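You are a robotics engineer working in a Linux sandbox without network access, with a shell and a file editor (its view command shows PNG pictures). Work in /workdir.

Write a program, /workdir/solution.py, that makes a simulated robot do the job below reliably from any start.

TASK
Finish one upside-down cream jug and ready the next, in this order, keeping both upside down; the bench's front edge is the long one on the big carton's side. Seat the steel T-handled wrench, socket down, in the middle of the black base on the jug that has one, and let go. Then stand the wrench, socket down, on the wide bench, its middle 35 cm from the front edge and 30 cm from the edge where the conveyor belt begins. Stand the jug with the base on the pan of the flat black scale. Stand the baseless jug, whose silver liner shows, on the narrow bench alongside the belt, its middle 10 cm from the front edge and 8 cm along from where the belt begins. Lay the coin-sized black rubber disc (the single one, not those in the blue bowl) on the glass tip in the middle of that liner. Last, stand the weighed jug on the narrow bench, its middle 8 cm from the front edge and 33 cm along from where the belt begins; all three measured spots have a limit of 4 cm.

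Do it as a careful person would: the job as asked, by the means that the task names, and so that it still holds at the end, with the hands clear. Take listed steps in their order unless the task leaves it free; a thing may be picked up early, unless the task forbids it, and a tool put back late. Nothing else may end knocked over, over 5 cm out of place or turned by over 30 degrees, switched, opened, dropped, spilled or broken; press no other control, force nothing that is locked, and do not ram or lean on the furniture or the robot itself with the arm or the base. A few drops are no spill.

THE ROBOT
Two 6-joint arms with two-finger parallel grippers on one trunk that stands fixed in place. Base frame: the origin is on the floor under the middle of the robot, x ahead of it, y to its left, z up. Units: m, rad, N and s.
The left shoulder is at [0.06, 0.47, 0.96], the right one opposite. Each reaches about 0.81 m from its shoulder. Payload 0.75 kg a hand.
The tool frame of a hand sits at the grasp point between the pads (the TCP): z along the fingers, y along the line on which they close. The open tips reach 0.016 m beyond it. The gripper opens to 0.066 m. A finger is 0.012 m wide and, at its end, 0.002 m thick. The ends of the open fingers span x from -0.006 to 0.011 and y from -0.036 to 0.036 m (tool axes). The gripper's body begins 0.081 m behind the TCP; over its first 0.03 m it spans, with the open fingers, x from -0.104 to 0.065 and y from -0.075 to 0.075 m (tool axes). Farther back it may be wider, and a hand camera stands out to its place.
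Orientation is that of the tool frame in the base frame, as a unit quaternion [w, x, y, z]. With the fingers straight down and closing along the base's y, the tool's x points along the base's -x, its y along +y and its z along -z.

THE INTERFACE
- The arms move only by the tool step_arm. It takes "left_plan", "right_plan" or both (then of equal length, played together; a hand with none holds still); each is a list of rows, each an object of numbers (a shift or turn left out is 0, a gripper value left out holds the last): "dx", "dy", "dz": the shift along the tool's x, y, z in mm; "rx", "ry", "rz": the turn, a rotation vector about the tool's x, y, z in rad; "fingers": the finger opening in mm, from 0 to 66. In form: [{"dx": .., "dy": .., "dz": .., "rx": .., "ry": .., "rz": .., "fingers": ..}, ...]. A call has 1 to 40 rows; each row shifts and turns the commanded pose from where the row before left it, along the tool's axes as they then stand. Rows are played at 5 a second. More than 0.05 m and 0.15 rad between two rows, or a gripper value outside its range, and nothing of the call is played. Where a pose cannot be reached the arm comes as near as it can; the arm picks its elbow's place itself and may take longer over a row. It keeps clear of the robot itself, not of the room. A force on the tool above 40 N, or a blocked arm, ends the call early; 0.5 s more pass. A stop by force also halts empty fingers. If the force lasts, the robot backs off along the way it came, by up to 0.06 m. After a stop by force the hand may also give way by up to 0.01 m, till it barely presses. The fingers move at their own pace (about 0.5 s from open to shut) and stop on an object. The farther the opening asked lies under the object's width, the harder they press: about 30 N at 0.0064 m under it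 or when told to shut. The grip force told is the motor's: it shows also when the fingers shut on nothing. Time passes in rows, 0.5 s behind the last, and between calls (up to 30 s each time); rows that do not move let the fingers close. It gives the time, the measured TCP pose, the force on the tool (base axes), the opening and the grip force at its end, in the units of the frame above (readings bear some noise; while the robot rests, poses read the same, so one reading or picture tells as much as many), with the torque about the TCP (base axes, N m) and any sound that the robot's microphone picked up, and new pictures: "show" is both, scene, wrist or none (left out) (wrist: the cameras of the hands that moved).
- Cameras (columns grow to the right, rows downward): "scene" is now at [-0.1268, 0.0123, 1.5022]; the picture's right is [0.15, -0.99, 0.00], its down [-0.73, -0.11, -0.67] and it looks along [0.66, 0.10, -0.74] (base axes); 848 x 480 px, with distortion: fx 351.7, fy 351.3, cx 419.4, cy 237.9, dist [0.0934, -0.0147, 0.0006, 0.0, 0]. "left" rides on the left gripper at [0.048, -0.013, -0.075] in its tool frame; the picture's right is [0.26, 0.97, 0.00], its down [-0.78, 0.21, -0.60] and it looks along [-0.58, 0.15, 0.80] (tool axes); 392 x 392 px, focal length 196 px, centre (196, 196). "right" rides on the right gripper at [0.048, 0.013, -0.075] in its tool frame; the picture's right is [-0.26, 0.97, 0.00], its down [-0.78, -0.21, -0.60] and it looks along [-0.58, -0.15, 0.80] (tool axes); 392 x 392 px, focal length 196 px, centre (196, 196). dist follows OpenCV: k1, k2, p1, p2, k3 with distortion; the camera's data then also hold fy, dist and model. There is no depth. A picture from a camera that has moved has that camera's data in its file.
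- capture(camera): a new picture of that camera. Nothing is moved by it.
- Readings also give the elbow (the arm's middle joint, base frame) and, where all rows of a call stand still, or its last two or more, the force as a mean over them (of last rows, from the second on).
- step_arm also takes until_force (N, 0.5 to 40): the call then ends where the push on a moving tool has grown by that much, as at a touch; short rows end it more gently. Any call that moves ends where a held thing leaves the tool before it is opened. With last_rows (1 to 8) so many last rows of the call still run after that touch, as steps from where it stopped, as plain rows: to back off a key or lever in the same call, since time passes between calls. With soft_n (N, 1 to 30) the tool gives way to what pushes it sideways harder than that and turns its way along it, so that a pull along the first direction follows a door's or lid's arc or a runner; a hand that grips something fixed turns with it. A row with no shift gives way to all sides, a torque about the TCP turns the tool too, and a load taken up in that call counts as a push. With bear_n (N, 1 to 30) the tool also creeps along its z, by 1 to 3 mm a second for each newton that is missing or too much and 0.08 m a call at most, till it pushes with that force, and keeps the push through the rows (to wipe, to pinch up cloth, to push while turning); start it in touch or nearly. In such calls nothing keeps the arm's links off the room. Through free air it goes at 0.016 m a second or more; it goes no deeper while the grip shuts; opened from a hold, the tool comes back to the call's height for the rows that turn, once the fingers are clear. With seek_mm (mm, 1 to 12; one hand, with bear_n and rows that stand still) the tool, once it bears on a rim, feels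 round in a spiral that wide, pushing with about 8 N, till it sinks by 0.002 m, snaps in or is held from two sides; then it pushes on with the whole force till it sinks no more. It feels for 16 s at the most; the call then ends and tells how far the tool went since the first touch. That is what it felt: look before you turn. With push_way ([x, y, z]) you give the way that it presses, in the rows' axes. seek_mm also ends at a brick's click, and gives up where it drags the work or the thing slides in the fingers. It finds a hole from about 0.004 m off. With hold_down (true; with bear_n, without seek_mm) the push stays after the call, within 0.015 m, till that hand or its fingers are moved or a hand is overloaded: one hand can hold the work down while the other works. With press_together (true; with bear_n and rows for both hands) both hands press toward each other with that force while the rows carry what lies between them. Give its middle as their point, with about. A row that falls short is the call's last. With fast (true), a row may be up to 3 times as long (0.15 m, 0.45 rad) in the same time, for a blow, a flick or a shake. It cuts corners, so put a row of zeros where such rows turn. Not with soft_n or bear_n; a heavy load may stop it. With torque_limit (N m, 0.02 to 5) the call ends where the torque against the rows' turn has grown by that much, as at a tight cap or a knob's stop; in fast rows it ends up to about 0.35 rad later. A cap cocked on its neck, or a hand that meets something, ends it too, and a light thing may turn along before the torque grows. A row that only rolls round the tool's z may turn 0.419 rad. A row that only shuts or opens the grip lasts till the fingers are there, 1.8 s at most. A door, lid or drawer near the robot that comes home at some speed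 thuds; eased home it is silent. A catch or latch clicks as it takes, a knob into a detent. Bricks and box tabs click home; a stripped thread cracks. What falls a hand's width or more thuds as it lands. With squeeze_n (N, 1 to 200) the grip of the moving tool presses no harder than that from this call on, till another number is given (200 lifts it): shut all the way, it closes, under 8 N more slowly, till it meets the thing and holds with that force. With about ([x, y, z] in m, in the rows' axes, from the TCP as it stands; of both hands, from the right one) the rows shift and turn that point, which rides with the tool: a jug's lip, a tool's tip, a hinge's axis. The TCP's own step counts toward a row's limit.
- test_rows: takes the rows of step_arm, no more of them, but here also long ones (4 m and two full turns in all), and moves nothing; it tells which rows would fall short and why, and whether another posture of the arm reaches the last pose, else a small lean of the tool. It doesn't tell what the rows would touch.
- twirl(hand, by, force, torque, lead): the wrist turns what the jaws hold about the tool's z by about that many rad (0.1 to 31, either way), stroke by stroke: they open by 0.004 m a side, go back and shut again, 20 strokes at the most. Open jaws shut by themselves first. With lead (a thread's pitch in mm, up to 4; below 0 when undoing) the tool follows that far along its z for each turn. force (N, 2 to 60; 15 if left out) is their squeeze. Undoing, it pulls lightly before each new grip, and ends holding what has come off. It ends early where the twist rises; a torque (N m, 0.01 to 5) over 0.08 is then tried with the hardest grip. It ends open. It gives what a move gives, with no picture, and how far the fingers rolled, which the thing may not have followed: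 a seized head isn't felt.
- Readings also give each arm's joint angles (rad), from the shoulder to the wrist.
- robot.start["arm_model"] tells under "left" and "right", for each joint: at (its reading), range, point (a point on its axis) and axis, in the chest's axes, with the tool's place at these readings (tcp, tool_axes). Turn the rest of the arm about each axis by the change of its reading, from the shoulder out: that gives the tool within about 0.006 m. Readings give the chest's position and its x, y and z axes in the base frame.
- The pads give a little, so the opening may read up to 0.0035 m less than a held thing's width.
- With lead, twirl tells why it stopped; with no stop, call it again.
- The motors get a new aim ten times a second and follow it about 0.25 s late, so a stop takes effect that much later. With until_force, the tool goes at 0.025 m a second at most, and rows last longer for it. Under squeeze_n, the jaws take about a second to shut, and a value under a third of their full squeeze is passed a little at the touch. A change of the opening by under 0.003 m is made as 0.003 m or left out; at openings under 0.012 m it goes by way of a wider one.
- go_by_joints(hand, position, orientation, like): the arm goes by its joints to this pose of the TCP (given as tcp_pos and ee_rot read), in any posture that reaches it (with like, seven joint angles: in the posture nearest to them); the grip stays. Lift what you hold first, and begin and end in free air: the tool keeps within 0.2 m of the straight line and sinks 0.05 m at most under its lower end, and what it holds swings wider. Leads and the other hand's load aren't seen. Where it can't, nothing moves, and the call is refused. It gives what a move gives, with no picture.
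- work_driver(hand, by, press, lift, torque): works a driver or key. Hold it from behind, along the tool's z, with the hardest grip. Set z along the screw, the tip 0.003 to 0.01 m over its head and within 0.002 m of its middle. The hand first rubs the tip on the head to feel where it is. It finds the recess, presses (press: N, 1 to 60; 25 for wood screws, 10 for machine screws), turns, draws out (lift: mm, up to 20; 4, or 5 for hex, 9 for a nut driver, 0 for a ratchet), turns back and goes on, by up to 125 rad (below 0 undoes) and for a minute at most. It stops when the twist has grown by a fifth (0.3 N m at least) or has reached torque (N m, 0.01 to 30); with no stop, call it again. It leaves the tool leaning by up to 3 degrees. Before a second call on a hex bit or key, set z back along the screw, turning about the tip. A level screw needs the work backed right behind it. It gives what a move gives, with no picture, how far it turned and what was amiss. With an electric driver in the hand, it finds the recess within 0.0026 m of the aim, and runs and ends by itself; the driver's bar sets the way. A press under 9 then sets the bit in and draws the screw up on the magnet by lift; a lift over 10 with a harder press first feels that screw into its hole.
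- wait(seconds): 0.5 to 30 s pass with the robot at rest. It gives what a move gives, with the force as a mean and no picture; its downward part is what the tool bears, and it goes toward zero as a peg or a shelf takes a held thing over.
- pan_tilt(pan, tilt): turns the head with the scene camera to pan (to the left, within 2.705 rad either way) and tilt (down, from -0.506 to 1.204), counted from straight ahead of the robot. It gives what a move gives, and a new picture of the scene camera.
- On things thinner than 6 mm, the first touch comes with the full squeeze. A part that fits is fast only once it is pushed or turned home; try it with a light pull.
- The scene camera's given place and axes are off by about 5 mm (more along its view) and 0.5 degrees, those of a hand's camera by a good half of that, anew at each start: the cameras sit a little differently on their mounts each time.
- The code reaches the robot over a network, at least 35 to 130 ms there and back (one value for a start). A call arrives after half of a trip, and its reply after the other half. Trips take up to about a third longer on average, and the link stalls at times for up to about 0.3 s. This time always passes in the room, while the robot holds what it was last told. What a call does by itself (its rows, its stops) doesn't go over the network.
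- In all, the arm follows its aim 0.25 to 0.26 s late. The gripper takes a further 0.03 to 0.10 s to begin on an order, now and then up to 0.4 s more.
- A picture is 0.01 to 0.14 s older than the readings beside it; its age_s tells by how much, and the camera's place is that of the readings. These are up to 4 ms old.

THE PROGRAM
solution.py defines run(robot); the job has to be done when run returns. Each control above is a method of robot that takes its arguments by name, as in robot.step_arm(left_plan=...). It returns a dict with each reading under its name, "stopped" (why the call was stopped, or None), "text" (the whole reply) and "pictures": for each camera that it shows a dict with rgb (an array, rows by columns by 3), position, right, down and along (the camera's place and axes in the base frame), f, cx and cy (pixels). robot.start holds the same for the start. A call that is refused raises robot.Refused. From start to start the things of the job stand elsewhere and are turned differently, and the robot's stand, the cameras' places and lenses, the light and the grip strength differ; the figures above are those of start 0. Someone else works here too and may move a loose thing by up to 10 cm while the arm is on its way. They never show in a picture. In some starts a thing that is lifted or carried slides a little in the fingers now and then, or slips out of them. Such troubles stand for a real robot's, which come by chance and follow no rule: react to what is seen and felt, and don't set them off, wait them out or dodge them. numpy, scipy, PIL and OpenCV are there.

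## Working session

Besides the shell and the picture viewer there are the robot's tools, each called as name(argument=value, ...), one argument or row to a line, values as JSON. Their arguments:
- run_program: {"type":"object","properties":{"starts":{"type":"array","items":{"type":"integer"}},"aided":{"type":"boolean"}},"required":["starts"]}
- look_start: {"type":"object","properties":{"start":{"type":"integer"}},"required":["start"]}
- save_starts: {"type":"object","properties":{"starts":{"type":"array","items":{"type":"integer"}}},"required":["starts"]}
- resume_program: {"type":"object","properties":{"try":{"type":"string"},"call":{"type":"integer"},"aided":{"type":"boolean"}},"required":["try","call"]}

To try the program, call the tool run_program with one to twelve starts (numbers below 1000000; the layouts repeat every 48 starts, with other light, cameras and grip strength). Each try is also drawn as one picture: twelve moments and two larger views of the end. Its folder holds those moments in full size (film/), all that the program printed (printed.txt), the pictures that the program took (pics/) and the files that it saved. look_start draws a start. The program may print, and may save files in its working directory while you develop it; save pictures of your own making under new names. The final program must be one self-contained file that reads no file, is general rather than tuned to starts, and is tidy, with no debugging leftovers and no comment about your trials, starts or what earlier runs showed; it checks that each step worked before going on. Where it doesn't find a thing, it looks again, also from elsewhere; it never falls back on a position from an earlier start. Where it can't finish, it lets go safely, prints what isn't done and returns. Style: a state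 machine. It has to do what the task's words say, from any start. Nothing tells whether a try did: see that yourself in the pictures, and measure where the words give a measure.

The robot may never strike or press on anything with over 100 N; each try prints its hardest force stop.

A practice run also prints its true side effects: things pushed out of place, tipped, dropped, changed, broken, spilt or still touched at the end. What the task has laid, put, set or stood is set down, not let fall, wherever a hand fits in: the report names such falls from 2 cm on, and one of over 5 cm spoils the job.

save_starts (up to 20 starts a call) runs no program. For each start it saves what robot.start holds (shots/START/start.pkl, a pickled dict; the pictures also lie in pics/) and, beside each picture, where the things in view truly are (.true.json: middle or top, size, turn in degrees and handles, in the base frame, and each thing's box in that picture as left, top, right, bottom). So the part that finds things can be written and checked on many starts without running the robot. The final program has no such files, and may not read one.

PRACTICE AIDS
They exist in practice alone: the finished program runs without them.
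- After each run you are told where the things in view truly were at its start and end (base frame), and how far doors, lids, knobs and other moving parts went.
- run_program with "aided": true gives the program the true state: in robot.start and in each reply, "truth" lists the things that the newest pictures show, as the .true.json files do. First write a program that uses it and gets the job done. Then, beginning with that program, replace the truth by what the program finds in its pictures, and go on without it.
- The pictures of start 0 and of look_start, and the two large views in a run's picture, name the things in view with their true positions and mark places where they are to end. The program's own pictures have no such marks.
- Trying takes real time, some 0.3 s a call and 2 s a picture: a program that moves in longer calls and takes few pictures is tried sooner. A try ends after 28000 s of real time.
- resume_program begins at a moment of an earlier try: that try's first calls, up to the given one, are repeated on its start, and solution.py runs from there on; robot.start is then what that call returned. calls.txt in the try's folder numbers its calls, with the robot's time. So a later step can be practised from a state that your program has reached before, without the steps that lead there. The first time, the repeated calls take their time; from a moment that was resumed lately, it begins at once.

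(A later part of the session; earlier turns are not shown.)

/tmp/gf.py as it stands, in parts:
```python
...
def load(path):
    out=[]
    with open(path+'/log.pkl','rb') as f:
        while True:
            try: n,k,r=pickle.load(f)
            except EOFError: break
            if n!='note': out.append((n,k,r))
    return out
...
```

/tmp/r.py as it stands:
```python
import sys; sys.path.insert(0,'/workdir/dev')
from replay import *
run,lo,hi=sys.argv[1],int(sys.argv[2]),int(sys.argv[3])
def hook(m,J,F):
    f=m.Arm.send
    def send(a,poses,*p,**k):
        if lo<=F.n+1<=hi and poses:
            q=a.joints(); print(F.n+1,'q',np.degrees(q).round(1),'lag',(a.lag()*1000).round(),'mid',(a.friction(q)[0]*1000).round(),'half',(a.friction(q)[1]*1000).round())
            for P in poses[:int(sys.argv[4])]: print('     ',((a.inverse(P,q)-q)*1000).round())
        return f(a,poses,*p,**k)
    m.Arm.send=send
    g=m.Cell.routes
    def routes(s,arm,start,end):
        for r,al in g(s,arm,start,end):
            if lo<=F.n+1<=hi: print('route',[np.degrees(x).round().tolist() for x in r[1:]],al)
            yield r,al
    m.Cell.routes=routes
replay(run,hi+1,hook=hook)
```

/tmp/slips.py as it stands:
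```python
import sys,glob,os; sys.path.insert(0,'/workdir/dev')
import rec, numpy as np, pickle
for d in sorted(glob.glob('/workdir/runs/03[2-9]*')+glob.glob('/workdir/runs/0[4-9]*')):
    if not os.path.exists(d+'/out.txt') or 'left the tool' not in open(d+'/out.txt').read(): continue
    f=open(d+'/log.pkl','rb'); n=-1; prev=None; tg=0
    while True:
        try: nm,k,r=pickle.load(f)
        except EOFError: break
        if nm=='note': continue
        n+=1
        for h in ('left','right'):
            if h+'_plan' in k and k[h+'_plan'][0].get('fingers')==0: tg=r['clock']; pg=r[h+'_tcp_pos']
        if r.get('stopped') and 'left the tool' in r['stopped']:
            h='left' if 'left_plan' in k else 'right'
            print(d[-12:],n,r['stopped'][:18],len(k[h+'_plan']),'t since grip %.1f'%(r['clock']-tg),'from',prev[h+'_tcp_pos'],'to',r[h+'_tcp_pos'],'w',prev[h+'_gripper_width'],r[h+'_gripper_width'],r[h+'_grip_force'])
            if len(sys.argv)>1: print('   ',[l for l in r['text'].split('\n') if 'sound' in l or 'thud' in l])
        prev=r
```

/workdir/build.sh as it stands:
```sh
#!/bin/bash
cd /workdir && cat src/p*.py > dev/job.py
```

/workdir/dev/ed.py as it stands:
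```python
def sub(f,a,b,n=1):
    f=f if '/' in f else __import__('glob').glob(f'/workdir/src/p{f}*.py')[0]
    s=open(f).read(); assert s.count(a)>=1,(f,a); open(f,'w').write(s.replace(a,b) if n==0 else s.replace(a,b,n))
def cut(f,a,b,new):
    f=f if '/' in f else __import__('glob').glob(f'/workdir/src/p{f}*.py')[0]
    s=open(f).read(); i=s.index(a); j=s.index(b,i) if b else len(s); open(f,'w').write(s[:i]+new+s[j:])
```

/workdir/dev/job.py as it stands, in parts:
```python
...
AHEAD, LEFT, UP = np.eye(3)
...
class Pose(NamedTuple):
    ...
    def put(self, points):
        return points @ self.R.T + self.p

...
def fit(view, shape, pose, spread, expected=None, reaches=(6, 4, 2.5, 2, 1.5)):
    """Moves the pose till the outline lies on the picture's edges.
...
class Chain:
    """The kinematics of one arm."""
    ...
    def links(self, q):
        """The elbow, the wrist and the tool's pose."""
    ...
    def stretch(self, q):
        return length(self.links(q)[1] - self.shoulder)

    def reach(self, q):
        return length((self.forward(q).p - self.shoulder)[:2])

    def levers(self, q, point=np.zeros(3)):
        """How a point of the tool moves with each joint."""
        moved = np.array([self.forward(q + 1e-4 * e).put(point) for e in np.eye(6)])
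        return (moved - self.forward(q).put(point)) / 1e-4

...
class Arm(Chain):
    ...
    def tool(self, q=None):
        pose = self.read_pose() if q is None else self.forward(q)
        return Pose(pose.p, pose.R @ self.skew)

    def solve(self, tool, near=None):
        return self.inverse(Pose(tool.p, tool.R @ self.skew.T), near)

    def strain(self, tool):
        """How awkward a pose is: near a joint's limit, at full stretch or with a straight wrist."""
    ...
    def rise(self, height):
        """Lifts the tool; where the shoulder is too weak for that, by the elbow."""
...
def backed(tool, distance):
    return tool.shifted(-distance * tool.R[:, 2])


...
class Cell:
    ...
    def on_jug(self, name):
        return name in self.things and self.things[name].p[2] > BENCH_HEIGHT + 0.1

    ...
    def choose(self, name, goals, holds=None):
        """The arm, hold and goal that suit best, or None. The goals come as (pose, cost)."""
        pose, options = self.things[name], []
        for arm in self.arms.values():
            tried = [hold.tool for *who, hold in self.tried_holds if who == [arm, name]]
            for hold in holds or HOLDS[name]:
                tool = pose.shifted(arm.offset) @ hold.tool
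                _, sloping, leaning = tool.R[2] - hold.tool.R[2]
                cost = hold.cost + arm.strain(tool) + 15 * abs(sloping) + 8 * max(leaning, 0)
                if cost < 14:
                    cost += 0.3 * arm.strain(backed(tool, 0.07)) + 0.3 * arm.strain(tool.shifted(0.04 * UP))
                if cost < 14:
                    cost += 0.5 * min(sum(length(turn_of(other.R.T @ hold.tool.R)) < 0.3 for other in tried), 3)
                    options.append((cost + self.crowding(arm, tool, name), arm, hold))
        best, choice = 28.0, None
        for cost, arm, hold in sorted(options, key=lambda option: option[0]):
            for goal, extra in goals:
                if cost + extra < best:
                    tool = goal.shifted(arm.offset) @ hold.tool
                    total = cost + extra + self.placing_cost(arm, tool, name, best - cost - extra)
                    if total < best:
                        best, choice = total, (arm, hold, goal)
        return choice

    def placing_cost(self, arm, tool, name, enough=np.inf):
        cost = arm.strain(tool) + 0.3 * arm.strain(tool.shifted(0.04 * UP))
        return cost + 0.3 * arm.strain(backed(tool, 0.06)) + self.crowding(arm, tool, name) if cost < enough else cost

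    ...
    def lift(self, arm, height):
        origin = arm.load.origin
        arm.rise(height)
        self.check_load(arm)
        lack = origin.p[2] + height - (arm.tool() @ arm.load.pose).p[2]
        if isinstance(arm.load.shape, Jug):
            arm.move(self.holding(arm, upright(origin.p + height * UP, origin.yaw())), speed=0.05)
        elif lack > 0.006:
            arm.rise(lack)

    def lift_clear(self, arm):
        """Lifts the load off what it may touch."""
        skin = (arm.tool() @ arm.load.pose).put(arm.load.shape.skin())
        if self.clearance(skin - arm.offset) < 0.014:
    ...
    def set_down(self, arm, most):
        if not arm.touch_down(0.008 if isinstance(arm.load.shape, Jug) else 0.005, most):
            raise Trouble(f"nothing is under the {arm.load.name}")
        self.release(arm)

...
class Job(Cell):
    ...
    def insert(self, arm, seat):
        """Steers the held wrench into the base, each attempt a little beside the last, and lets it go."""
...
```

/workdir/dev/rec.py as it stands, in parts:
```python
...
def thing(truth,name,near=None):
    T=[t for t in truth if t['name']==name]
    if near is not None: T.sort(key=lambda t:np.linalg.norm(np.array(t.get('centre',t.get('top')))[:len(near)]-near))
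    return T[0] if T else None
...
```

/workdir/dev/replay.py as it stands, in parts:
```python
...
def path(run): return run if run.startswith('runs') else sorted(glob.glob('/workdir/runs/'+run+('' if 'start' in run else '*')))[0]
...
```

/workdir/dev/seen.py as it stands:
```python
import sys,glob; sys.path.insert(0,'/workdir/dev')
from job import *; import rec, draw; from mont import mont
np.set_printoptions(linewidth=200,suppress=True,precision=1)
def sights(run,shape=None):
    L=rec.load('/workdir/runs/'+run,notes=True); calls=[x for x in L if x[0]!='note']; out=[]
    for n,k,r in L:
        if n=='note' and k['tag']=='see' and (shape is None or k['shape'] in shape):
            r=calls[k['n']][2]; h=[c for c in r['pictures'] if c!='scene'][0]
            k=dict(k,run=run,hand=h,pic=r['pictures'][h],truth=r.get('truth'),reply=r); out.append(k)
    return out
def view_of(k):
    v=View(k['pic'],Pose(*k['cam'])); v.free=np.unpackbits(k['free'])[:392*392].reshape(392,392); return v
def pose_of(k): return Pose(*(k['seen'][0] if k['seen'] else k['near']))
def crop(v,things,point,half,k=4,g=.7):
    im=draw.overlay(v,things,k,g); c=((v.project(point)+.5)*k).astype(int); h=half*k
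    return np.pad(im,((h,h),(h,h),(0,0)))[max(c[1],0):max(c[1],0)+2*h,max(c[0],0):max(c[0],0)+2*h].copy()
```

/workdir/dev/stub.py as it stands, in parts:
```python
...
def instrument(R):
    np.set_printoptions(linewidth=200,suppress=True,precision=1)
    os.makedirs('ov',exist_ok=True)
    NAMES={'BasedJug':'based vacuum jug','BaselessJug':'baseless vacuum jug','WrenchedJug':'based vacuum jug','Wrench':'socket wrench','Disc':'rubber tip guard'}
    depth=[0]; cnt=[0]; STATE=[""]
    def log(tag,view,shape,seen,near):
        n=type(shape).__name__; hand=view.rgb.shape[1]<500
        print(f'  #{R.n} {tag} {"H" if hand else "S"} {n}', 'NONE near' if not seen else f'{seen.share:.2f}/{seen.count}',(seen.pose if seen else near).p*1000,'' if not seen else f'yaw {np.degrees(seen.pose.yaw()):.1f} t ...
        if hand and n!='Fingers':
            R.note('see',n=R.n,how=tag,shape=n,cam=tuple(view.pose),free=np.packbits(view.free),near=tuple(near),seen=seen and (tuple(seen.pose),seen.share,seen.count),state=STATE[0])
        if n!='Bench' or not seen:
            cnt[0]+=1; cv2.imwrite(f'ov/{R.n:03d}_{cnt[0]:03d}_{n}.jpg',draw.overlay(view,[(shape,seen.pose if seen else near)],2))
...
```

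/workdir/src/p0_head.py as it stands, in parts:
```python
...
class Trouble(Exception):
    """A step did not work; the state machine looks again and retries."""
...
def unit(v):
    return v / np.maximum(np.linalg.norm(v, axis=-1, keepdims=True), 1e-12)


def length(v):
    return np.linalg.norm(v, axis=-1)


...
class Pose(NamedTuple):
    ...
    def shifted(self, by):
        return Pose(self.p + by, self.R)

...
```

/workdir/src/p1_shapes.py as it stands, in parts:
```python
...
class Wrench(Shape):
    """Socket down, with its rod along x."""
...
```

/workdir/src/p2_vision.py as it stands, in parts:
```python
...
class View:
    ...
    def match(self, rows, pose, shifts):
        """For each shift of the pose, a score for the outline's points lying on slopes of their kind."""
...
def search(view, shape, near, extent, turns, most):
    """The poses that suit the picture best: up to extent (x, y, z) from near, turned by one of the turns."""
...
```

```bash
cd /workdir && cat > /tmp/hl.py <<'E'
import sys,time,glob,os; sys.path.insert(0,'/workdir/dev')
from seen import *
for d in sorted(glob.glob('/workdir/runs/03[2-9]_start*')):
  run=os.path.basename(d)
  try: K=list(sights(run,['Wrench']))
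  except Exception as e: continue
  for k in K:
    if k['how']!='held' or not k['seen'] or k['seen'][1]>0.56: continue
    t=rec.thing(k['truth'] or [],'socket wrench')
    if not t: continue
    f=lambda P:np.round((P.put(.036*UP)-t['centre'])*1000).tolist()
    v=view_of(k); un=fit(v,Wrench(),Pose(*k['near']),[1e-6]*6,reaches=(1.5,))
    print(run,k['n'],k['hand'],'%.2f/%d'%k['seen'][1:],'fit',f(Pose(*k['seen'][0])),'prior %.2f'%un.share,f(Pose(*k['near'])),'tilt',t['tilt'])
E
./py /tmp/hl.py
```

```text
032_start15 78 left 0.42/119 fit [4.0, -9.0, 3.0] prior 0.19 [-13.0, -14.0, 19.0] tilt 18
032_start15 80 left 0.54/148 fit [-6.0, -4.0, 9.0] prior 0.17 [-13.0, -15.0, 19.0] tilt 18
032_start5 67 left 0.38/56 fit [16.0, 61.0, 11.0] prior 0.12 [6.0, 59.0, 16.0] tilt 31
032_start5 69 left 0.37/50 fit [17.0, 58.0, 9.0] prior 0.10 [5.0, 58.0, 16.0] tilt 29
032_start5 100 left 0.54/104 fit [0.0, 11.0, -3.0] prior 0.23 [-1.0, 12.0, -3.0] tilt 4
034_start12 72 left 0.54/104 fit [8.0, 4.0, -6.0] prior 0.29 [6.0, 7.0, -5.0] tilt 4
035_start26 83 left 0.42/81 fit [7.0, 1.0, -0.0] prior 0.17 [-4.0, 16.0, 12.0] tilt 19
035_start26 87 left 0.42/69 fit [1.0, -0.0, 0.0] prior 0.14 [-12.0, 5.0, 11.0] tilt 16
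035_start7 87 left 0.38/64 fit [-7.0, -5.0, 7.0] prior 0.11 [-3.0, 17.0, 8.0] tilt 13
035_start7 89 left 0.39/69 fit [-6.0, -5.0, 7.0] prior 0.24 [-4.0, 18.0, 8.0] tilt 12
036_start11 76 left 0.40/96 fit [3.0, -3.0, -3.0] prior 0.13 [-5.0, -4.0, -0.0] tilt 12
036_start16 65 left 0.32/23 fit [-30.0, 19.0, 2.0] prior 0.12 [-3.0, -4.0, -11.0] tilt 13
036_start19 140 left 0.43/135 fit [-3.0, -48.0, 6.0] prior 0.12 [-8.0, -17.0, 19.0] tilt 23
036_start19 142 left 0.41/85 fit [-5.0, -48.0, 6.0] prior 0.09 [-9.0, -18.0, 18.0] tilt 22
036_start8 75 left 0.43/69 fit [12.0, 7.0, -1.0] prior 0.18 [10.0, -6.0, -6.0] tilt 11
036_start8 83 left 0.43/63 fit [21.0, -29.0, -11.0] prior 0.14 [11.0, -11.0, -9.0] tilt 9
036_start8 85 left 0.41/61 fit [25.0, -35.0, -12.0] prior 0.16 [10.0, -12.0, -9.0] tilt 9
038_start20 439 left 0.40/124 fit [18.0, -8.0, -4.0] prior 0.11 [-8.0, 11.0, 13.0] tilt 20
038_start20 443 left 0.38/88 fit [11.0, 15.0, -2.0] prior 0.06 [-9.0, 6.0, 11.0] tilt 18
038_start20 445 left 0.44/95 fit [10.0, 15.0, -1.0] prior 0.11 [-10.0, 6.0, 11.0] tilt 18
038_start21 84 left 0.56/110 fit [12.0, -14.0, -15.0] prior 0.19 [-10.0, -1.0, -3.0] tilt 12
038_start21 86 left 0.49/76 fit [-12.0, -82.0, -11.0] prior 0.17 [7.0, -18.0, -15.0] tilt 11
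038_start22 86 left 0.39/56 fit [-10.0, -5.0, 9.0] prior 0.15 [-3.0, -12.0, 4.0] tilt 19
038_start24 89 left 0.42/69 fit [4.0, 8.0, 1.0] prior 0.16 [-3.0, 4.0, 8.0] tilt 22
038_start28 70 left 0.42/71 fit [1.0, 21.0, 10.0] prior 0.13 [-6.0, 17.0, 11.0] tilt 17
039_start56 73 left 0.45/136 fit [13.0, -26.0, -15.0] prior 0.14 [6.0, 5.0, -3.0] tilt 15
039_start56 75 left 0.44/140 fit [13.0, -27.0, -15.0] prior 0.14 [4.0, 4.0, -3.0] tilt 15
039_start61 78 left 0.48/119 fit [14.0, 3.0, -5.0] prior 0.13 [-4.0, 33.0, 5.0] tilt 12
039_start61 80 left 0.47/128 fit [13.0, 4.0, -5.0] prior 0.09 [-4.0, 35.0, 7.0] tilt 12
039_start61 141 left 0.53/110 fit [2.0, 5.0, -1.0] prior 0.16 [-5.0, 4.0, -1.0] tilt 9
039_start67 94 left 0.53/143 fit [-7.0, -44.0, 9.0] prior 0.11 [-33.0, -63.0, 22.0] tilt 18
039_start67 96 left 0.38/120 fit [-10.0, -43.0, 8.0] prior 0.14 [-23.0, -42.0, 8.0] tilt 15
039_start74 69 left 0.45/59 fit [1.0, -22.0, -9.0] prior 0.11 [-1.0, -28.0, -3.0] tilt 12
```

```bash
cd /workdir && cat > /tmp/sw.py <<'E'
import re,glob,os,numpy as np
FR={10:(.25,0),13:(.25,0),5:(.25,.05),18:(.25,.05),24:(.25,.05),12:(.35,0)}
for k in (6,7,8,22,25,27):FR[k]=(.3,0)
for k in (4,9,11,14,16,17,21,23,29):FR[k]=(.3,.05)
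for k in (1,15,26,28):FR[k]=(.3,.1)
for k in (0,2,3,19,20):FR[k]=(.35,.05)
import sys
for d in sorted(glob.glob('/workdir/runs/'+(sys.argv[1] if len(sys.argv)>1 else '03[2-9]')+'_start*')):
    n=int(d.split('start')[1])%48; fx,by=FR.get(n,(0,0)); out=[]; inside=False
    for l in open(d+'/out.txt'):
        m=re.match(r'#\d+ (\w+) t=\S+ socket w \[\s*(\S+)\s+(\S+)\s+(\S+)\] y\S+ t(\d+)',l)
        if m:
            was=inside; inside=m[1]=='stand_wrench'
            if inside and float(m[4])<800: out.append('->(%d,%d)t%s'%(float(m[2])-(fx+.35)*1e3,float(m[3])-(by+.3)*1e3,m[5]))
        elif inside and 'choose' in l:
            m=re.search(r'choose (\w+) z \[(\S+), (\S+), (\S+)\]',l)
            out.append((m[1][0]+('side' if float(m[4])>-.6 else 'top')) if m else 'none')
        elif inside and 'STOP' in l: out.append('F' if 'force' in l else 'S' if 'left the tool' in l else '?')
    print(os.path.basename(d),(fx,by),' '.join(out)[:150].replace('F F','FF').replace('F F','FF'))
E
./py /tmp/sw.py
```

```text
032_start0 (0.35, 0.05) lside ->(6,-16)t0
032_start10 (0.25, 0) lside FFFFFFFFFFFFFFFFFFFFFFFFFFFFFFFFFFFFFFFFFFFFFFFFFFFFFFFFFFFFFFFFFFFFFFFF 
032_start15 (0.3, 0.1) lside ->(-4,25)t0 ltop ->(-12,-9)t0
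032_start2 (0.35, 0.05) lside ->(-15,12)t0
032_start4 (0.3, 0.05) lside ->(4,-18)t0
032_start5 (0.25, 0.05) lside ->(17,-38)t11 ltop ->(-10,-4)t0
033_start0 (0.35, 0.05) 
034_start1 (0.3, 0.1) lside ->(9,8)t0
034_start10 (0.25, 0) lside ->(7,4)t0
034_start12 (0.35, 0) lside FFFF ->(5,-1)t0
034_start6 (0.3, 0) lside ->(-9,-11)t0
035_start13 (0.25, 0) lside ->(10,-6)t0
035_start18 (0.25, 0.05) lside ->(-4,-6)t0
035_start26 (0.3, 0.1) lside ->(11,-10)t0
035_start3 (0.35, 0.05) lside ->(-1,-7)t0
035_start7 (0.3, 0) lside FFFFFFFFFFFFFF ->(-30,-27)t0 ltop ->(0,-1)t0
035_start9 (0.3, 0.05) lside ->(-1,8)t0
036_start11 (0.3, 0.05) lside ->(-25,2)t10 ltop ->(2,-6)t0
036_start14 (0.3, 0.05) lside ->(1,1)t0
036_start16 (0.3, 0.05) lside ->(-7,19)t10
036_start17 (0.3, 0.05) lside ->(23,5)t0
036_start19 (0.35, 0.05) lside ->(-35,-13)t10 ltop ->(8,-2)t0
036_start8 (0.3, 0) lside FFFF ->(2,5)t0
037_start19 (0.35, 0.05) 
038_start20 (0.35, 0.05) lside ->(-13,4)t14 lside ->(4,0)t0
038_start21 (0.3, 0.05) lside ->(7,20)t0
038_start22 (0.3, 0) lside ->(-24,20)t14 ltop ->(-4,-3)t0
038_start23 (0.3, 0.05) lside ->(0,10)t0
038_start24 (0.25, 0.05) lside ->(-36,-19)t1 ltop ->(4,-2)t0
038_start25 (0.3, 0) lside ->(3,-1)t0
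038_start27 (0.3, 0) lside ->(-6,8)t0
038_start28 (0.3, 0.1) lside ->(3,-10)t0
038_start29 (0.3, 0.05) lside ->(7,0)t0
039_start49 (0.3, 0.1) lside ? ->(7,2)t0
039_start50 (0.35, 0.05) lside ->(-9,9)t0
039_start54 (0.3, 0) lside ->(-8,5)t0
039_start56 (0.3, 0) lside FFFFFFFF ->(-38,-6)t0 ltop ->(1,2)t0
039_start58 (0.25, 0) lside ->(15,5)t0
039_start60 (0.35, 0) lside FFFF ->(-8,-11)t0
039_start61 (0.25, 0) lside F ->(21,-29)t0 ltop S ->(60,-10)t0 ltop FFFFFFFFFFFFFFFFFFFFFFFFFFFFFF ? FFFFF ? FFFFFFFFFFFFFFF 
039_start62 (0.3, 0.05) lside ->(-5,1)t0
039_start66 (0.25, 0.05) lside ->(3,-1)t0
039_start67 (0.35, 0.05) lside lside ->(-24,48)t0 ltop ->(3,1)t0
039_start68 (0.35, 0.05) lside ->(7,-18)t0
039_start74 (0.3, 0.1) lside ? ->(-19,8)t7
```

```bash
cd /workdir && cat > /tmp/sv.py <<'E'
import sys,glob,os; sys.path.insert(0,'/workdir/dev')
from moves import *
C=Chain('left')
for d in sorted(glob.glob('/workdir/runs/03[4-9]_start*')):
    run=os.path.basename(d); L=rec.load(d)
    for n in range(2,len(L)):
        nm,k,r=L[n]; p=L[n-1][2]
        if nm=='step_arm' and len(k.get('left_plan',[]))>15 and p['left_grip_force']>12 and 0.004<p['left_gripper_width']<0.012:
            q=np.delete(p['left_joint angles'],2)
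            if C.reach(q)>0.64 and p['left_tcp_pos'][2]>0.98:
                F=np.array(p['left_wrist_force']); u=unit((np.array(p['left_tcp_pos'])-C.shoulder)*[1,1,0])
                q1=np.delete(r['left_joint angles'],2)
                print(run,n,'s %.3f'%C.stretch(q),'Fr %.0f Fz %.0f'%(F@u,F[2]),'rows',len(k['left_plan']),'sw %.0f->%.0f'%(np.degrees(q[0]),np.degrees(q1[0])),'dq',((q1-q)*1000)[1:3].round(),(r['stopped'] or '')[:18])
E
./py /tmp/sv.py
```

```text
034_start10 69 s 0.565 Fr -1 Fz -9 rows 33 sw 76->13 dq [  4. 229.] 
034_start12 75 s 0.583 Fr -1 Fz -10 rows 25 sw 55->17 dq [ 21. -24.] stopped in row 16 
034_start12 76 s 0.585 Fr -5 Fz -4 rows 17 sw 17->18 dq [  1. -14.] stopped in row 5 (
034_start12 77 s 0.586 Fr -1 Fz -0 rows 19 sw 18->18 dq [  0. -18.] stopped in row 5 (
034_start12 78 s 0.588 Fr -3 Fz -2 rows 20 sw 18->18 dq [-1. 13.] stopped in row 3 (
034_start6 93 s 0.584 Fr 8 Fz -5 rows 28 sw 73->27 dq [ 11. 288.] 
035_start13 70 s 0.571 Fr 13 Fz -4 rows 30 sw 76->23 dq [  6. 285.] 
035_start18 133 s 0.520 Fr -2 Fz -6 rows 32 sw 76->10 dq [ 14. 136.] 
035_start3 66 s 0.565 Fr 17 Fz -2 rows 26 sw 52->7 dq [ 56. 288.] 
035_start7 67 s 0.588 Fr -5 Fz -8 rows 40 sw 72->70 dq [-1. -1.] stopped in row 6 (
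035_start7 68 s 0.588 Fr -7 Fz -4 rows 40 sw 70->70 dq [  0. -25.] stopped in row 5 (
035_start7 69 s 0.590 Fr 6 Fz 1 rows 40 sw 70->69 dq [-2. -5.] stopped in row 5 (
035_start7 70 s 0.590 Fr 5 Fz 2 rows 40 sw 69->69 dq [ 0. 31.] stopped in row 3 (
035_start7 73 s 0.594 Fr 29 Fz -3 rows 40 sw 70->69 dq [-2. -5.] stopped in row 3 (
035_start7 74 s 0.594 Fr -12 Fz -5 rows 40 sw 69->69 dq [ 0. 12.] stopped in row 3 (
035_start7 75 s 0.594 Fr 4 Fz 0 rows 40 sw 69->69 dq [0. 2.] stopped in row 3 (
035_start7 76 s 0.594 Fr 4 Fz 0 rows 40 sw 69->69 dq [ 0. 19.] stopped in row 3 (
035_start7 77 s 0.592 Fr 7 Fz 2 rows 40 sw 69->69 dq [0. 2.] stopped in row 3 (
035_start7 78 s 0.592 Fr -2 Fz -1 rows 40 sw 69->68 dq [ 0. -2.] stopped in row 5 (
035_start7 79 s 0.592 Fr -0 Fz -1 rows 40 sw 68->68 dq [0. 3.] stopped in row 4 (
035_start7 80 s 0.592 Fr 20 Fz 6 rows 40 sw 68->68 dq [-3.  6.] stopped in row 3 (
035_start7 83 s 0.597 Fr -22 Fz -10 rows 32 sw 68->15 dq [ 42. 365.] 
035_start9 78 s 0.536 Fr 10 Fz -4 rows 23 sw 59->13 dq [22. 75.] 
036_start11 71 s 0.549 Fr 5 Fz -8 rows 30 sw 73->17 dq [ 12. 205.] 
036_start14 73 s 0.550 Fr -2 Fz -9 rows 30 sw 73->15 dq [ 15. 197.] 
036_start16 57 s 0.528 Fr 3 Fz 0 rows 16 sw 72->72 dq [ -5. -89.] 
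036_start16 60 s 0.541 Fr 15 Fz -3 rows 33 sw 72->8 dq [ 30. 169.] 
036_start17 59 s 0.559 Fr 12 Fz -6 rows 33 sw 73->12 dq [ 18. 267.] 
036_start19 137 s 0.562 Fr 1 Fz -7 rows 28 sw 71->19 dq [ -3. 187.] 
036_start8 73 s 0.584 Fr -2 Fz 0 rows 16 sw 72->72 dq [  2. -98.] 
036_start8 76 s 0.592 Fr -10 Fz -10 rows 31 sw 72->41 dq [10. 28.] stopped in row 15 
036_start8 77 s 0.590 Fr -26 Fz -7 rows 24 sw 41->41 dq [  2. -49.] stopped in row 7 (
036_start8 78 s 0.593 Fr -1 Fz -1 rows 25 sw 41->41 dq [0. 4.] stopped in row 5 (
036_start8 79 s 0.593 Fr -4 Fz -2 rows 24 sw 41->41 dq [0. 3.] stopped in row 3 (
036_start8 80 s 0.593 Fr 6 Fz 0 rows 18 sw 41->20 dq [-14. 335.] 
038_start20 440 s 0.554 Fr 12 Fz -4 rows 22 sw 49->6 dq [35. 89.] 
038_start21 78 s 0.516 Fr 2 Fz -0 rows 19 sw 68->68 dq [ -7. -92.] 
038_start21 81 s 0.530 Fr 8 Fz -4 rows 26 sw 68->13 dq [23. 38.] 
038_start22 81 s 0.579 Fr -1 Fz -8 rows 33 sw 73->11 dq [  0. 246.] 
038_start23 62 s 0.544 Fr 11 Fz -7 rows 34 sw 74->6 dq [ 11. 197.] 
038_start24 84 s 0.524 Fr 6 Fz -8 rows 30 sw 76->19 dq [  8. 180.] 
038_start25 91 s 0.589 Fr 9 Fz -7 rows 32 sw 72->16 dq [  1. 284.] 
038_start27 71 s 0.585 Fr -10 Fz -10 rows 32 sw 74->17 dq [-10. 306.] 
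038_start29 76 s 0.546 Fr -1 Fz -8 rows 32 sw 72->9 dq [ 34. 196.] 
039_start49 65 s 0.505 Fr -13 Fz -7 rows 29 sw 70->12 dq [43. 90.] 
039_start50 105 s 0.555 Fr 11 Fz -5 rows 22 sw 52->11 dq [ 21. 145.] 
039_start54 78 s 0.574 Fr 13 Fz -6 rows 29 sw 74->23 dq [ -5. 243.] 
039_start56 70 s 0.597 Fr 5 Fz -1 rows 34 sw 72->16 dq [ 19. 361.] 
039_start58 67 s 0.565 Fr 21 Fz -4 rows 33 sw 77->15 dq [  2. 225.] 
039_start60 71 s 0.585 Fr -10 Fz -10 rows 25 sw 53->36 dq [11. 20.] stopped in row 10 
039_start60 72 s 0.584 Fr -35 Fz -8 rows 31 sw 36->11 dq [ 8. 41.] stopped in row 16 
039_start60 73 s 0.580 Fr 4 Fz 0 rows 18 sw 11->11 dq [  0. -12.] stopped in row 8 (
039_start60 74 s 0.581 Fr 5 Fz -0 rows 18 sw 11->11 dq [0. 2.] stopped in row 6 (
039_start61 74 s 0.574 Fr 23 Fz -3 rows 31 sw 78->38 dq [ 7. 30.] stopped in row 18 
039_start61 75 s 0.571 Fr -7 Fz -3 rows 16 sw 38->23 dq [  0. 250.] 
039_start62 84 s 0.531 Fr 12 Fz -6 rows 27 sw 72->16 dq [18. 87.] 
039_start66 79 s 0.520 Fr 8 Fz -6 rows 32 sw 76->10 dq [ 16. 131.] 
039_start68 144 s 0.549 Fr 1 Fz -8 rows 21 sw 49->9 dq [ 15. 107.] 
039_start74 64 s 0.513 Fr 6 Fz -6 rows 30 sw 72->13 dq [ 35. 112.] 
```

```bash
cd /workdir && grep -n '#5[0-9][ -]\|#6[0-9][ -]\|#7[0-9][ -]' runs/039_start56/out.txt | grep -v ' S ' | cut -c1-165; ./py /tmp/r.py 039_start56 62 63 9 2>&1 | cut -c1-150 | head -40
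```

```text
53:  #51 find H WrenchedJug 0.60/145 [ 388.9 -179.8  716. ] yaw 81.9 tilt [0.4 0.1] d [  6.4 -11.2  -4.1]
55:  #62 STOP stretch 0.593 the left arm was stopped: stopped in row 8 (left hand): the force on the tool passed its limit at 40 N (the readings are from after the s
56:  #63 STOP stretch 0.593 the left arm was stopped: stopped in row 4 (left hand): the force on the tool passed its limit at 40 N (the readings are from after the s
57:  #64 STOP stretch 0.592 the left arm was stopped: stopped in row 3 (left hand): the force on the tool passed its limit at 40 N (the readings are from after the s
58:  #65 STOP stretch 0.593 the left arm was stopped: stopped in row 6 (left hand): the force on the tool passed its limit at 40 N (the readings are from after the s
60:#65 let_go t=124.6 
61:  #66 STOP stretch 0.597 the left arm was stopped: stopped in row 9 (left hand): the force on the tool passed its limit at 40 N (the readings are from after the s
62:  #67 STOP stretch 0.597 the left arm was stopped: stopped in row 5 (left hand): the force on the tool passed its limit at 40 N (the readings are from after the s
63:  #68 STOP stretch 0.597 the left arm was stopped: stopped in row 5 (left hand): the force on the tool passed its limit at 40 N (the readings are from after the s
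64:  #69 STOP stretch 0.597 the left arm was stopped: stopped in row 5 (left hand): the force on the tool passed its limit at 40 N (the readings are from after the s
65:  #70-71 by_joints [ 16.   50.7  77.3 -31.4 -12.  -67.1] [ 16.2  51.2  78.5 -34.8 -11.8 -63.2] t 140.4 cpu 0.0
66:  #73 held H Wrench 0.45/136 [653.4 259.1 742.8] yaw -3.1 tilt [ 1.  22.8] d [ 16.1 -31.1 -14.1]
67:  #72-73 check_load w 4.9 socket w [654. 284. 791.] y-157 t15 z0.726 cpu 2.6
68:  #75 held H Wrench 0.44/140 [660.4 258.4 728. ] yaw -6.9 tilt [ 0.3 22.3] d [ 17.4 -31.1 -13.8]
69:  #74-75 check_load w 4.9 socket w [661. 285. 776.] y-156 t15 z0.713 cpu 2.9
70:  #76-80 touch_down True lag [ -5.7   2.5 -11.7] F [-12.6, 4.3, 8.1] cpu 0.0
62 q [ 72.2  50.5  39.7 -41.7  30.3 -46.4] lag [ -2.  34.  -0.  20.   7. -10.] mid [ -1.  56.   5.  10.  -1. -12.] half [ 3. 28.  8.  2.  4.  3.]
      [  2. -81. -22.  -3.  13.   3.]
      [  2. -81. -46.   9.  31. -10.]
      [  2. -81. -73.  23.  53. -26.]
      [  2. -81. -96.  34.  71. -40.]
      [   2.  -81. -106.   39.   78.  -46.]
      [   2.  -81. -106.   51.   78.  -60.]
      [   2.  -81. -106.   73.   78.  -86.]
      [   2.  -81. -106.   85.   78. -101.]
63 q [ 72.3  50.6  34.7 -37.   35.3 -49.6] lag [ 0. -0.  0. -0. -0.  0.] mid [ -1.  56.   5.  10.  -1. -12.] half [ 3. 28.  8.  2.  4.  3.]
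      [ 0.  0. -0.  0.  0. -0.]
      [  0. -81. -17.   0. -13. -30.]
      [  0. -81. -18.   3. -17. -45.]
```

```bash
cd /workdir && cat /tmp/dh.py; ./py /tmp/dh.py 2>&1 | cut -c1-150 | tail -60; ./py /tmp/slips.py 2>&1 | cut -c1-170 | tail -25
```

```text
import sys,glob,os; sys.path.insert(0,'/workdir/dev')
from replay import *
import io,contextlib,pickle
from seen import *
for d in sorted(glob.glob('/workdir/runs/03[5-9]*')+glob.glob('/workdir/runs/0[4-9]*')):
    run=os.path.basename(d); T=open(d+'/out.txt').read().split('\n')
    import re
    S=[k for k in sights(run,['Disc']) if k['how']=='held']
    if not S: continue
    strad=[l.split('straddle_disc')[1].split('cpu')[0] for l in T if 'straddle_disc' in l]
    out=[]; last=-99
    for k in S:
        cam=Pose(*k['cam']); p=cam.local(pose_of(k).p)*1000
        if k['n']-last>12: p0=p; out.append(f"| #{k['n']} w{k['reply'][k['hand']+'_gripper_width']*1000:.1f} g{k['reply'][k['hand']+'_grip_force']:.1f}")
        else: out.append('%.1f'%length(p-p0))
        last=k['n']
    print(run[-11:],strad[0],' '.join(out),'SLIP' if any('disc' in l and 'left the tool' in l for l in T) else '')
035_start13  [0.6 0.8 0.5]  | #173 w24.0 g3.6 0.2 0.7 1.0 1.7 
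035_start18  [ 1.1 -0.7  0.3]  | #235 w23.4 g4.2 0.5 0.5 0.5 0.5 | #260 w23.4 g4.5 | #291 w23.4 g3.9 
035_start26  [-0.5 -0.1  0.2]  | #181 w22.6 g4.9 0.2 0.2 0.2 3.8 
035_start3  [-0.9  1.1 -0. ]  | #176 w23.1 g5.5 0.1 0.1 0.5 0.5 0.5 1.9 
035_start7  [-2.  -1.4 -0.3]  | #215 w23.8 g3.8 0.7 1.1 1.6 4.1 
035_start9  [0.9 1.7 0.5]  | #174 w22.6 g5.6 0.1 0.1 1.6 1.6 1.6 | #216 w22.3 g5.0 2.1 2.1 | #250 w22.9 g5.4 0.3 0.3 0.8 | #277 w22.9 g4.8 2.3 4.2 2.4
036_start11  [0.2 1.6 0.1]  | #204 w23.9 g4.4 0.2 0.2 0.2 0.4 
036_start14  [ 0.2 -2.1  0.6]  | #223 w23.0 g5.1 0.4 0.4 0.4 0.4 0.4 0.4 
036_start16  [ 0.4 -0.2 -0.5]  | #172 w23.7 g4.7 0.4 0.7 0.7 0.7 
036_start17  [-1.1 -1.2 -0.2]  | #166 w25.2 g2.9 0.6 0.6 0.7 0.7 
036_start19  [-0.1  1.3  0.7]  | #267 w22.7 g5.0 1.3 SLIP
036_start8  [-1.2  1.3 -0.7]  | #185 w23.2 g4.0 0.2 1.4 0.6 1.2 1.2 
037_start19  [0.5 2.3 0.8]  | #19 w23.8 g5.0 0.7 0.7 0.7 
038_start20  [-2.3 -1.6 -0.6]  | #580 w24.1 g2.8 0.1 0.1 0.6 0.6 
038_start21  [-2.9  2.5  0.1]  | #190 w23.1 g4.8 | #225 w23.8 g4.3 1.3 1.3 1.8 1.8 SLIP
038_start22  [ 0.5 -0.9  0.9]  | #211 w24.1 g3.5 0.1 0.1 0.1 
038_start23  [ 0.6 -0.4 -1.1]  | #180 w23.8 g2.9 0.3 0.3 0.6 0.6 
038_start24  [-0.8  0.9  0.8]  | #210 w23.7 g3.9 0.3 0.3 0.6 
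038_start25  [-1.  -0.9  0.2]  | #193 w24.2 g3.2 0.1 0.1 0.9 0.9 
038_start27  [ 1.1 -0.3 -0.6]  | #206 w24.1 g2.8 0.2 0.2 0.2 0.2 
038_start28  [-1.2 -0.  -0.1]  | #191 w24.1 g3.8 0.6 0.6 0.6 
038_start29  [-1.2 -2.   0.1]  | #188 w23.5 g4.3 0.8 1.4 1.4 1.4 1.4 2.1 
039_start49  [-0.4  0.7  0.5]  | #200 w22.8 g5.6 0.4 0.4 0.4 | #223 w22.8 g6.3 
039_start50  [-1.2 -0.3 -0.7]  | #209 w22.8 g5.4 SLIP
039_start54  [-1.6 -2.1 -0.9]  | #212 w23.7 g3.9 1.1 1.1 2.5 2.5 2.5 
039_start56  [0.7 1.4 0. ]  | #202 w24.1 g3.0 0.2 0.2 0.2 | #223 w24.1 g4.0 
039_start58  [ 1.3 -0.9 -0.7]  | #188 w23.5 g5.2 4.4 4.2 4.2 
039_start60  [-0.5 -0.1  0.3]  | #212 w23.0 g5.1 0.5 0.5 0.5 
039_start62  [-2.4 -0.1  0.2]  | #187 w23.2 g4.2 0.2 0.2 0.2 
039_start66  [-0.7 -0.7  0.1]  | #200 w23.5 g4.2 0.2 0.2 0.2 
039_start67  [-0.5  0.8 -0.3]  | #216 w23.1 g5.2 | #241 w24.1 g4.5 0.1 0.1 0.2 SLIP
039_start68  [-0.2 -0.5 -0. ]  | #251 w23.5 g4.0 0.3 0.3 0.3 
039_start74  [-0.6  0.  -0.2]  | #162 w23.7 g5.0 0.1 0.1 0.3 
/036_start14 140 stopped in row 6 ( 6 t since grip 0.0 from [0.5329, -0.1608, 1.0076] to [0.5344, -0.1612, 1.01] w 0.0434 0.0 26.1
/036_start19 270 stopped in row 14  15 t since grip 14.5 from [0.4064, -0.1138, 1.1124] to [0.4363, -0.0305, 1.01] w 0.0227 0.0 9.0
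/037_start19 58 stopped in row 12  34 t since grip 10.3 from [0.5425, -0.1448, 1.0228] to [0.5357, -0.1518, 1.0247] w 0.023 0.0 26.2
/038_start21 191 stopped in row 12  32 t since grip 6.7 from [0.3941, -0.2071, 0.7711] to [0.3808, -0.221, 0.9081] w 0.0231 0.0 9.9
/039_start50 210 stopped in row 32  33 t since grip 10.3 from [0.4263, -0.206, 0.7654] to [0.3831, -0.1164, 1.1113] w 0.0228 0.0009 0.0
/039_start54 113 stopped in row 7 ( 8 t since grip 2.5 from [0.3381, -0.1386, 0.9813] to [0.3387, -0.1395, 1.0259] w 0.0237 0.0 25.9
/039_start61 107 stopped in row 13  26 t since grip 9.6 from [0.6252, 0.2773, 0.8083] to [0.6221, 0.2939, 0.8659] w 0.0076 0.0 17.4
/039_start62 23 stopped in row 8 ( 40 t since grip 7.6 from [0.3941, -0.2898, 0.811] to [0.3892, -0.2917, 0.8908] w 0.0069 0.0 25.6
/039_start62 225 stopped in row 6 ( 34 t since grip 9.1 from [0.5561, -0.2333, 1.0208] to [0.552, -0.2375, 1.0295] w 0.0239 0.0 26.0
/039_start66 113 stopped in row 7 ( 7 t since grip 2.8 from [0.3413, -0.1793, 0.9806] to [0.3396, -0.1798, 1.0276] w 0.0235 0.0 25.7
/039_start67 217 stopped in row 6 ( 29 t since grip 5.5 from [0.4307, -0.2095, 0.7679] to [0.4226, -0.214, 0.8519] w 0.0231 0.0 21.9
```

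```bash
cd /workdir && grep -n -A5 'def disc_holds' src_bak_*/p4*.py | grep -v '^--' | grep 'Hold(\|"""' | cut -c1-220; ls dev; cat dev/exp_resume.py; cat dev/state.py
```

```text
src_bak_0340/p4_holds.py-51-    """Lightly by its knob, for the rubber gives."""
src_bak_0340/p4_holds.py-53-        yield Hold(pinch(0.004 * UP, yaw, lean), 0.042, (0.005, 0.031), 4 * lean ** 2, 5.0)
src_bak_0430/p4_holds.py-54-    """Lightly across its rim, for the rubber gives, with the tips' lower corners beside its middle."""
src_bak_0430/p4_holds.py-56-        yield Hold(pinch(np.zeros(3), yaw, lean, 0.008), 0.042, (0.019, 0.031), 12 * (lean - 0.22) ** 2, 5.0)
src_bak_0600/p4_holds.py-54-    """Lightly across its rim, for the rubber gives, with the tips' lower corners beside its middle."""
src_bak_0600/p4_holds.py-56-        yield Hold(pinch(np.zeros(3), yaw, lean, 0.008), 0.042, (0.019, 0.031), 12 * (lean - 0.22) ** 2, 5.0)
src_bak_0730/p4_holds.py-55-    """Lightly across its rim, for the rubber gives, with the tips' lower corners beside its middle."""
src_bak_0730/p4_holds.py-57-        yield Hold(pinch(np.zeros(3), yaw, lean, 0.008), 0.042, (0.019, 0.031), 12 * (lean - 0.22) ** 2, 5.0)
src_bak_0840/p4_holds.py-56-    """Lightly across its rim, for the rubber gives, with the tips' lower corners beside its middle."""
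src_bak_0840/p4_holds.py-58-        yield Hold(pinch(np.zeros(3), yaw, lean, 0.008), 0.042, (0.019, 0.031), 12 * (lean - 0.22) ** 2, 5.0, 0.24)
src_bak_1100/p4_holds.py-56-    """Lightly across its rim, for the rubber gives, with the tips' lower corners beside its middle."""
src_bak_1100/p4_holds.py-58-        yield Hold(pinch(np.zeros(3), yaw, lean, 0.008), 0.042, (0.019, 0.031), 12 * (lean - 0.22) ** 2, 5.0, 0.24)
__pycache__
arm.py
base.py
bundle.py
bundle2.py
cal1.py
cal2.py
data.py
dims.npy
draw.py
ed.py
ex.py
exp_disc.py
exp_knob.py
exp_nudge.py
exp_resume.py
exp_step.py
fing.py
fing2.py
fing3.pkl
fing3.py
fl.py
fr.py
fric.py
fric2.py
gshape.py
hv.py
hyst.py
job.py
kp.py
lg.py
mo.py
mont.py
moves.py
mv.py
ov.py
pairs.py
plan.py
rec.py
rect.py
replay.py
seen.py
show.py
state.pkl
state.py
stiff.py
stub.py
sum.sh
t_bench.py
t_bl.py
t_bl2.py
t_bl3.py
t_bl4.py
t_disc.py
t_disc2.py
t_disc3.py
t_disc4.py
t_disc5.py
t_disc6.py
t_held.py
t_hold.py
t_mask.py
t_over.py
t_rect.py
t_scene.py
t_yaw.py
vis.py
viz.py
import sys; sys.path.insert(0,'/workdir/dev')
import numpy as np, rec, job, stub, traceback
from job import *
STATE='lay_disc'
def run(robot):
    sys.stdout=open('out.txt','w',buffering=1)
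    import shutil; shutil.copy('/workdir/dev/job.py','job.py')
    R=rec.Rec(robot); stub.instrument(R); J=Job(R); rec.restore(J,job)
    for a in J.arms.values(): a.reset()
    J.weighed=True
    J.prepare=lambda:STATE
    try: J.run()
    except Exception: traceback.print_exc(file=sys.stdout)
    sys.stdout=sys.__stdout__
    print(''.join(l for l in open('out.txt') if l[0] not in ' #')[-700:])
import sys,pickle,io,contextlib
from replay import *
run,stop=sys.argv[1],int(sys.argv[2]); S={}
def plain(x):
    if hasattr(x,'_fields'): return (type(x).__name__,[plain(v) for v in x])
    return x
def hook(m,J,F):
    f=m.Arm.send
    def send(a,*p,**k):
        if F.n==stop and not S:
            S.update(arms={h:{n:plain(getattr(b,n)) for n in ('aim','sag','skew','mount','offset','load')} for h,b in J.arms.items()},things={n:plain(p) for n,p in J.things.items()},bench=plain(J.bench)); raise End
        return f(a,*p,**k)
    m.Arm.send=send
with contextlib.redirect_stdout(io.StringIO()): replay(run,stop+5,hook=hook)
pickle.dump(S,open('/workdir/dev/state.pkl','wb')); print(S['arms']['left']['sag'],S['arms']['right']['sag'])
```

```bash
cd /workdir && grep -v ' S \|check_load\|by_joints' runs/039_start50/out.txt | sed -n '/#19[0-9] lay_disc/,$p' | cut -c1-200 | head -50
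```

```text
#194 lay_disc t=392.9 socket w [691. 359. 756.] y-70 t0 z0.72; based va [ 603. -149.  859.] y78 t0 z0.738; baseless [461. -33. 841.] y-16 t0 z0.72; rubber t [ 430. -210.  724.] y-90 t0 z0.72
  #194-194 is_seated False true [  -7.  -183.9 -223. ] t0 dyaw -29.0 cpu 0.0
  #195-195 choose right z [0.11, 0.42, -0.9] p [ 436.  -217.5  737.8] q [ 27.1  35.3 111.3  48.1  21.1 -91.2] dyaw -15 q [ 48.4  30.1  68.8   2.2  56.8 -12.4] cpu 0.1
  #197 find H Disc 1.00/42 [ 421.  -206.9  713.8] yaw -0.2 tilt [0.4 0.1] d [-9.7 -2.5 -6.1]
  #199 find H Disc 0.97/74 [ 423.1 -206.1  716.4] yaw -0.2 tilt [1.1 0.4] d [2.2 0.8 2.7]
  #201 find H Disc 0.98/84 [ 423.8 -207.7  716. ] yaw -0.2 tilt [0.2 0.3] d [ 0.2 -0.3  0. ]
  #206 find H Disc 0.99/94 [ 424.7 -207.9  717. ] yaw -0.2 tilt [-0.7  0.7] d [0.7 0.  1. ]
  #200-206 straddle_disc [-1.2 -0.3 -0.7] cpu 0.2
  #195-207 take w 22.8 off [-10.9  10.   -3. ] skew [-1.6 -1.3 -0.1] held-nominal [-0.1 -0.8  0.1] cpu 0.4
  #209 held H Disc 0.88/71 [ 426.4 -206.2  746.3] yaw 0.1 tilt [-0.6 -0.3] d [ 0.   0.8 -1.2]
  #210 STOP stretch 0.485 the right arm was stopped: stopped in row 32 (right hand): the held thing left the tool; the commanded pose is now the measured one
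Trouble while laying the disc on the glass tip: the right arm was stopped: stopped in row 32 (right hand): the held thing left the tool; the commanded pose is now the measured one.
#210 let_go t=423.3 
#210 lay_disc t=423.3 socket w [691. 359. 756.] y-70 t0 z0.72; based va [ 603. -149.  859.] y78 t0 z0.738; baseless [461. -33. 841.] y-16 t0 z0.72; rubber t [515. -29. 729.] y-65 t147 z0.716
  #210-210 is_seated False true [  78.    -2.9 -218. ] t147 dyaw -4.0 cpu 0.0
  #216 find H Disc NONE near [ 566.1 -250.3  717. ] 
  #218 find H Disc NONE near [546.7 -70.2 717. ] 
  #220 find H Disc NONE near [ 545.5 -430.2  717. ] 
  #223 find H Disc NONE near [606.7 148.3 714.6] 
  #225 find H Disc NONE near [657.4 368.1 714.6] 
Trouble while laying the disc on the glass tip: the disc is not to be found.
#225 let_go t=452.8 
#228 lay_disc t=457.6 socket w [691. 359. 756.] y-70 t0 z0.72; based va [ 603. -149.  859.] y78 t0 z0.738; baseless [461. -33. 841.] y-16 t0 z0.72
  #229 find H BaselessJug NONE near [439.  -23.5 714.7] 
  #233 find H BaselessJug 0.72/126 [450.3 -18.4 720. ] yaw -22.8 tilt [ 0.7 -2.8] d [8.5 1.1 2.7]
  #233 rest H Disc 0.31/21 [440.5 -16.7 946.1] yaw -18.8 tilt [-6.5 25.3] d [7.3 5.9 4.9]
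  #228-233 is_seated False true ? cpu 5.3
  #239 find H Disc NONE near [ 570.4 -250.2  718. ] 
  #241 find H Disc NONE near [551.  -70.2 718. ] 
  #243 find H Disc NONE near [ 549.8 -430.2  718. ] 
  #246 find H Disc NONE near [606.7 148.3 714.6] 
  #248 find H Disc NONE near [657.4 368.1 714.6] 
Trouble while laying the disc on the glass tip: the disc is not to be found.
#248 let_go t=503.1 
#251 lay_disc t=507.9 socket w [691. 359. 756.] y-70 t0 z0.72; based va [ 603. -149.  859.] y78 t0 z0.738; baseless [461. -33. 841.] y-16 t0 z0.72
  #252 find H BaselessJug NONE near [438.9 -23.8 714.7] 
  #256 find H BaselessJug 0.78/126 [432.9 -34.3 716. ] yaw -16.2 tilt [-1.6  0.4] d [ 0.3 -5.4 -2.1]
  #256 rest H Disc 0.37/25 [431.7 -23.7 944.9] yaw -18.3 tilt [-19.6  17.4] d [-2.8  1.8  5. ]
  #251-256 is_seated False true ? cpu 5.5
  #262 find H Disc NONE near [ 571.3 -253.   716.6] 
  #264 find H Disc NONE near [551.9 -72.9 716.6] 
  #266 find H Disc NONE near [ 550.7 -432.9  716.6] 
  #269 find H Disc NONE near [606.7 148.3 714.6] 
  #271 find H Disc NONE near [657.4 368.1 714.6] 
Trouble while laying the disc on the glass tip: the disc is not to be found.
#271 let_go t=553.8 
#274 lay_disc t=558.6 socket w [691. 359. 756.] y-70 t0 z0.72; based va [ 603. -149.  859.] y78 t0 z0.738; baseless [461. -33. 841.] y-16 t0 z0.72
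  #275 find H BaselessJug NONE near [439.1 -23.7 714.7] 
  #279 find H BaselessJug 0.74/129 [452.5 -12.  722.7] yaw -23.3 tilt [ 1.8 -3. ] d [5.1 5.  5.5]
  #279 rest H Disc 0.32/22 [448.3 -15.4 945.4] yaw -17.9 tilt [-2.5 25. ] d [13.7  7.   2.9]
```

```bash
cd /workdir && cp -r src src_bak_1330 && PYTHONPATH=dev python3 - <<'E'
from ed import *
sub('3','''    def levers(self, q, point=np.zeros(3)):''','''    def wrist_reach(self, q):
        return length((self.links(q)[1] - self.shoulder)[:2])

    def levers(self, q, point=np.zeros(3)):''')
sub('5','''                    cost += 0.3 * arm.strain(backed(tool, 0.07)) + 0.3 * arm.strain(tool.shifted(0.04 * UP))
                if cost < 14:
''','''                    cost += 0.3 * arm.strain(backed(tool, 0.07)) + self.lifting_cost(arm, tool, name)
                if cost < 14:
''')
sub('5','''    def placing_cost(self, arm, tool, name, enough=np.inf):''','''    def lifting_cost(self, arm, tool, name):
        """From the bench, a load has to be lifted by the shoulder, which is too weak with the wrist far out."""
        too_far = 0.0 if name == "disc" or self.on_jug(name) else max(arm.wrist_reach(arm.solve(tool)) - 0.525, 0)
        return 0.3 * arm.strain(tool.shifted(0.04 * UP)) + 500 * too_far

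    def placing_cost(self, arm, tool, name, enough=np.inf):''')
sub('5','''        elif lack > 0.006:
            arm.rise(lack)
''','''        elif lack > 0.006:
            arm.rise(lack)
        if (arm.tool() @ arm.load.pose).p[2] < origin.p[2] + 0.3 * height:
            self.set_down(arm, height)
            raise Trouble(f"the {arm.hand} arm cannot lift in this posture")
''')
sub('4','12 * (lean - 0.22) ** 2, 5.0, 0.24)','12 * (lean - 0.22) ** 2, 4.0, 0.24)')
E
./build.sh; cat dev/plan.py | head -60
```

```text
import sys,pickle; sys.path.insert(0,'/workdir/dev')
from job import *
np.set_printoptions(suppress=True,precision=0,linewidth=220)
class Fake:
    class Refused(Exception): pass
    def __init__(s): s.start=pickle.load(open('/workdir/shots/0/start.pkl','rb'))
def cell(x,y):
    J=Job(Fake()); J.bench=B=upright((x,y,.72))
    J.things={'based':B@upright((.078,-.172,0),np.radians(78)),'baseless':B@upright((.15,.09,0),np.radians(180)),'stack':B@upright((.159,-.5,0)),'wrench':B@upright((.088,-.338,0),np.radians(44)),'disc':B@upright((.08,-.26,0)),'scale':B@upright((.25,-.268,0))}
    return J
CL=[(.25,0),(.25,.05),(.3,0),(.3,.05),(.3,.1),(.35,0),(.35,.05)]
def show(J,name,c):
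    arm,h,g=c; T=J.things[name]@h.tool; a,b=arm.solve(T),arm.solve(g@h.tool)
    f=lambda q:f'{np.degrees(q)} s {arm.stretch(q):.3f} r {length((arm.forward(q).p-arm.shoulder)[:2]):.2f}'
    print(f'  {name:8} {arm.hand:5} {f(a)} -> {f(b)}')
if __name__=='__main__':
  for x,y in CL:
    J=cell(x,y); print(x,y)
    jug,wrench=J.things['based'],J.things['wrench']
    seats=[jug@upright(BasedJug.SEAT*UP,np.pi/4+k*np.pi/2) for k in range(4)]
    c=J.choose('wrench',[(s,.3*abs(wrap(s.yaw()-wrench.yaw()))+J.onward_strain(s)) for s in seats]); show(J,'wrench',c); J.things['wrench']=c[2]
    for name,place,later in (('wrench',J.spot_of('wrench'),()),('based',J.pan(),[J.spot_of('baseless').p]),('baseless',J.spot_of('baseless'),[J.spot_of('based').p]),('disc',None,()),('based',J.spot_of('based'),())):
        G=J.goals(name,J.things[name],place,later) if place else [(upright(J.things['baseless'].put(BaselessJug.SEAT*UP),yaw),.2*abs(yaw)) for yaw in np.arange(-12,12)*np.pi/12]
        c=J.choose(name,G); show(J,name,c); J.things[name]=c[2]
```

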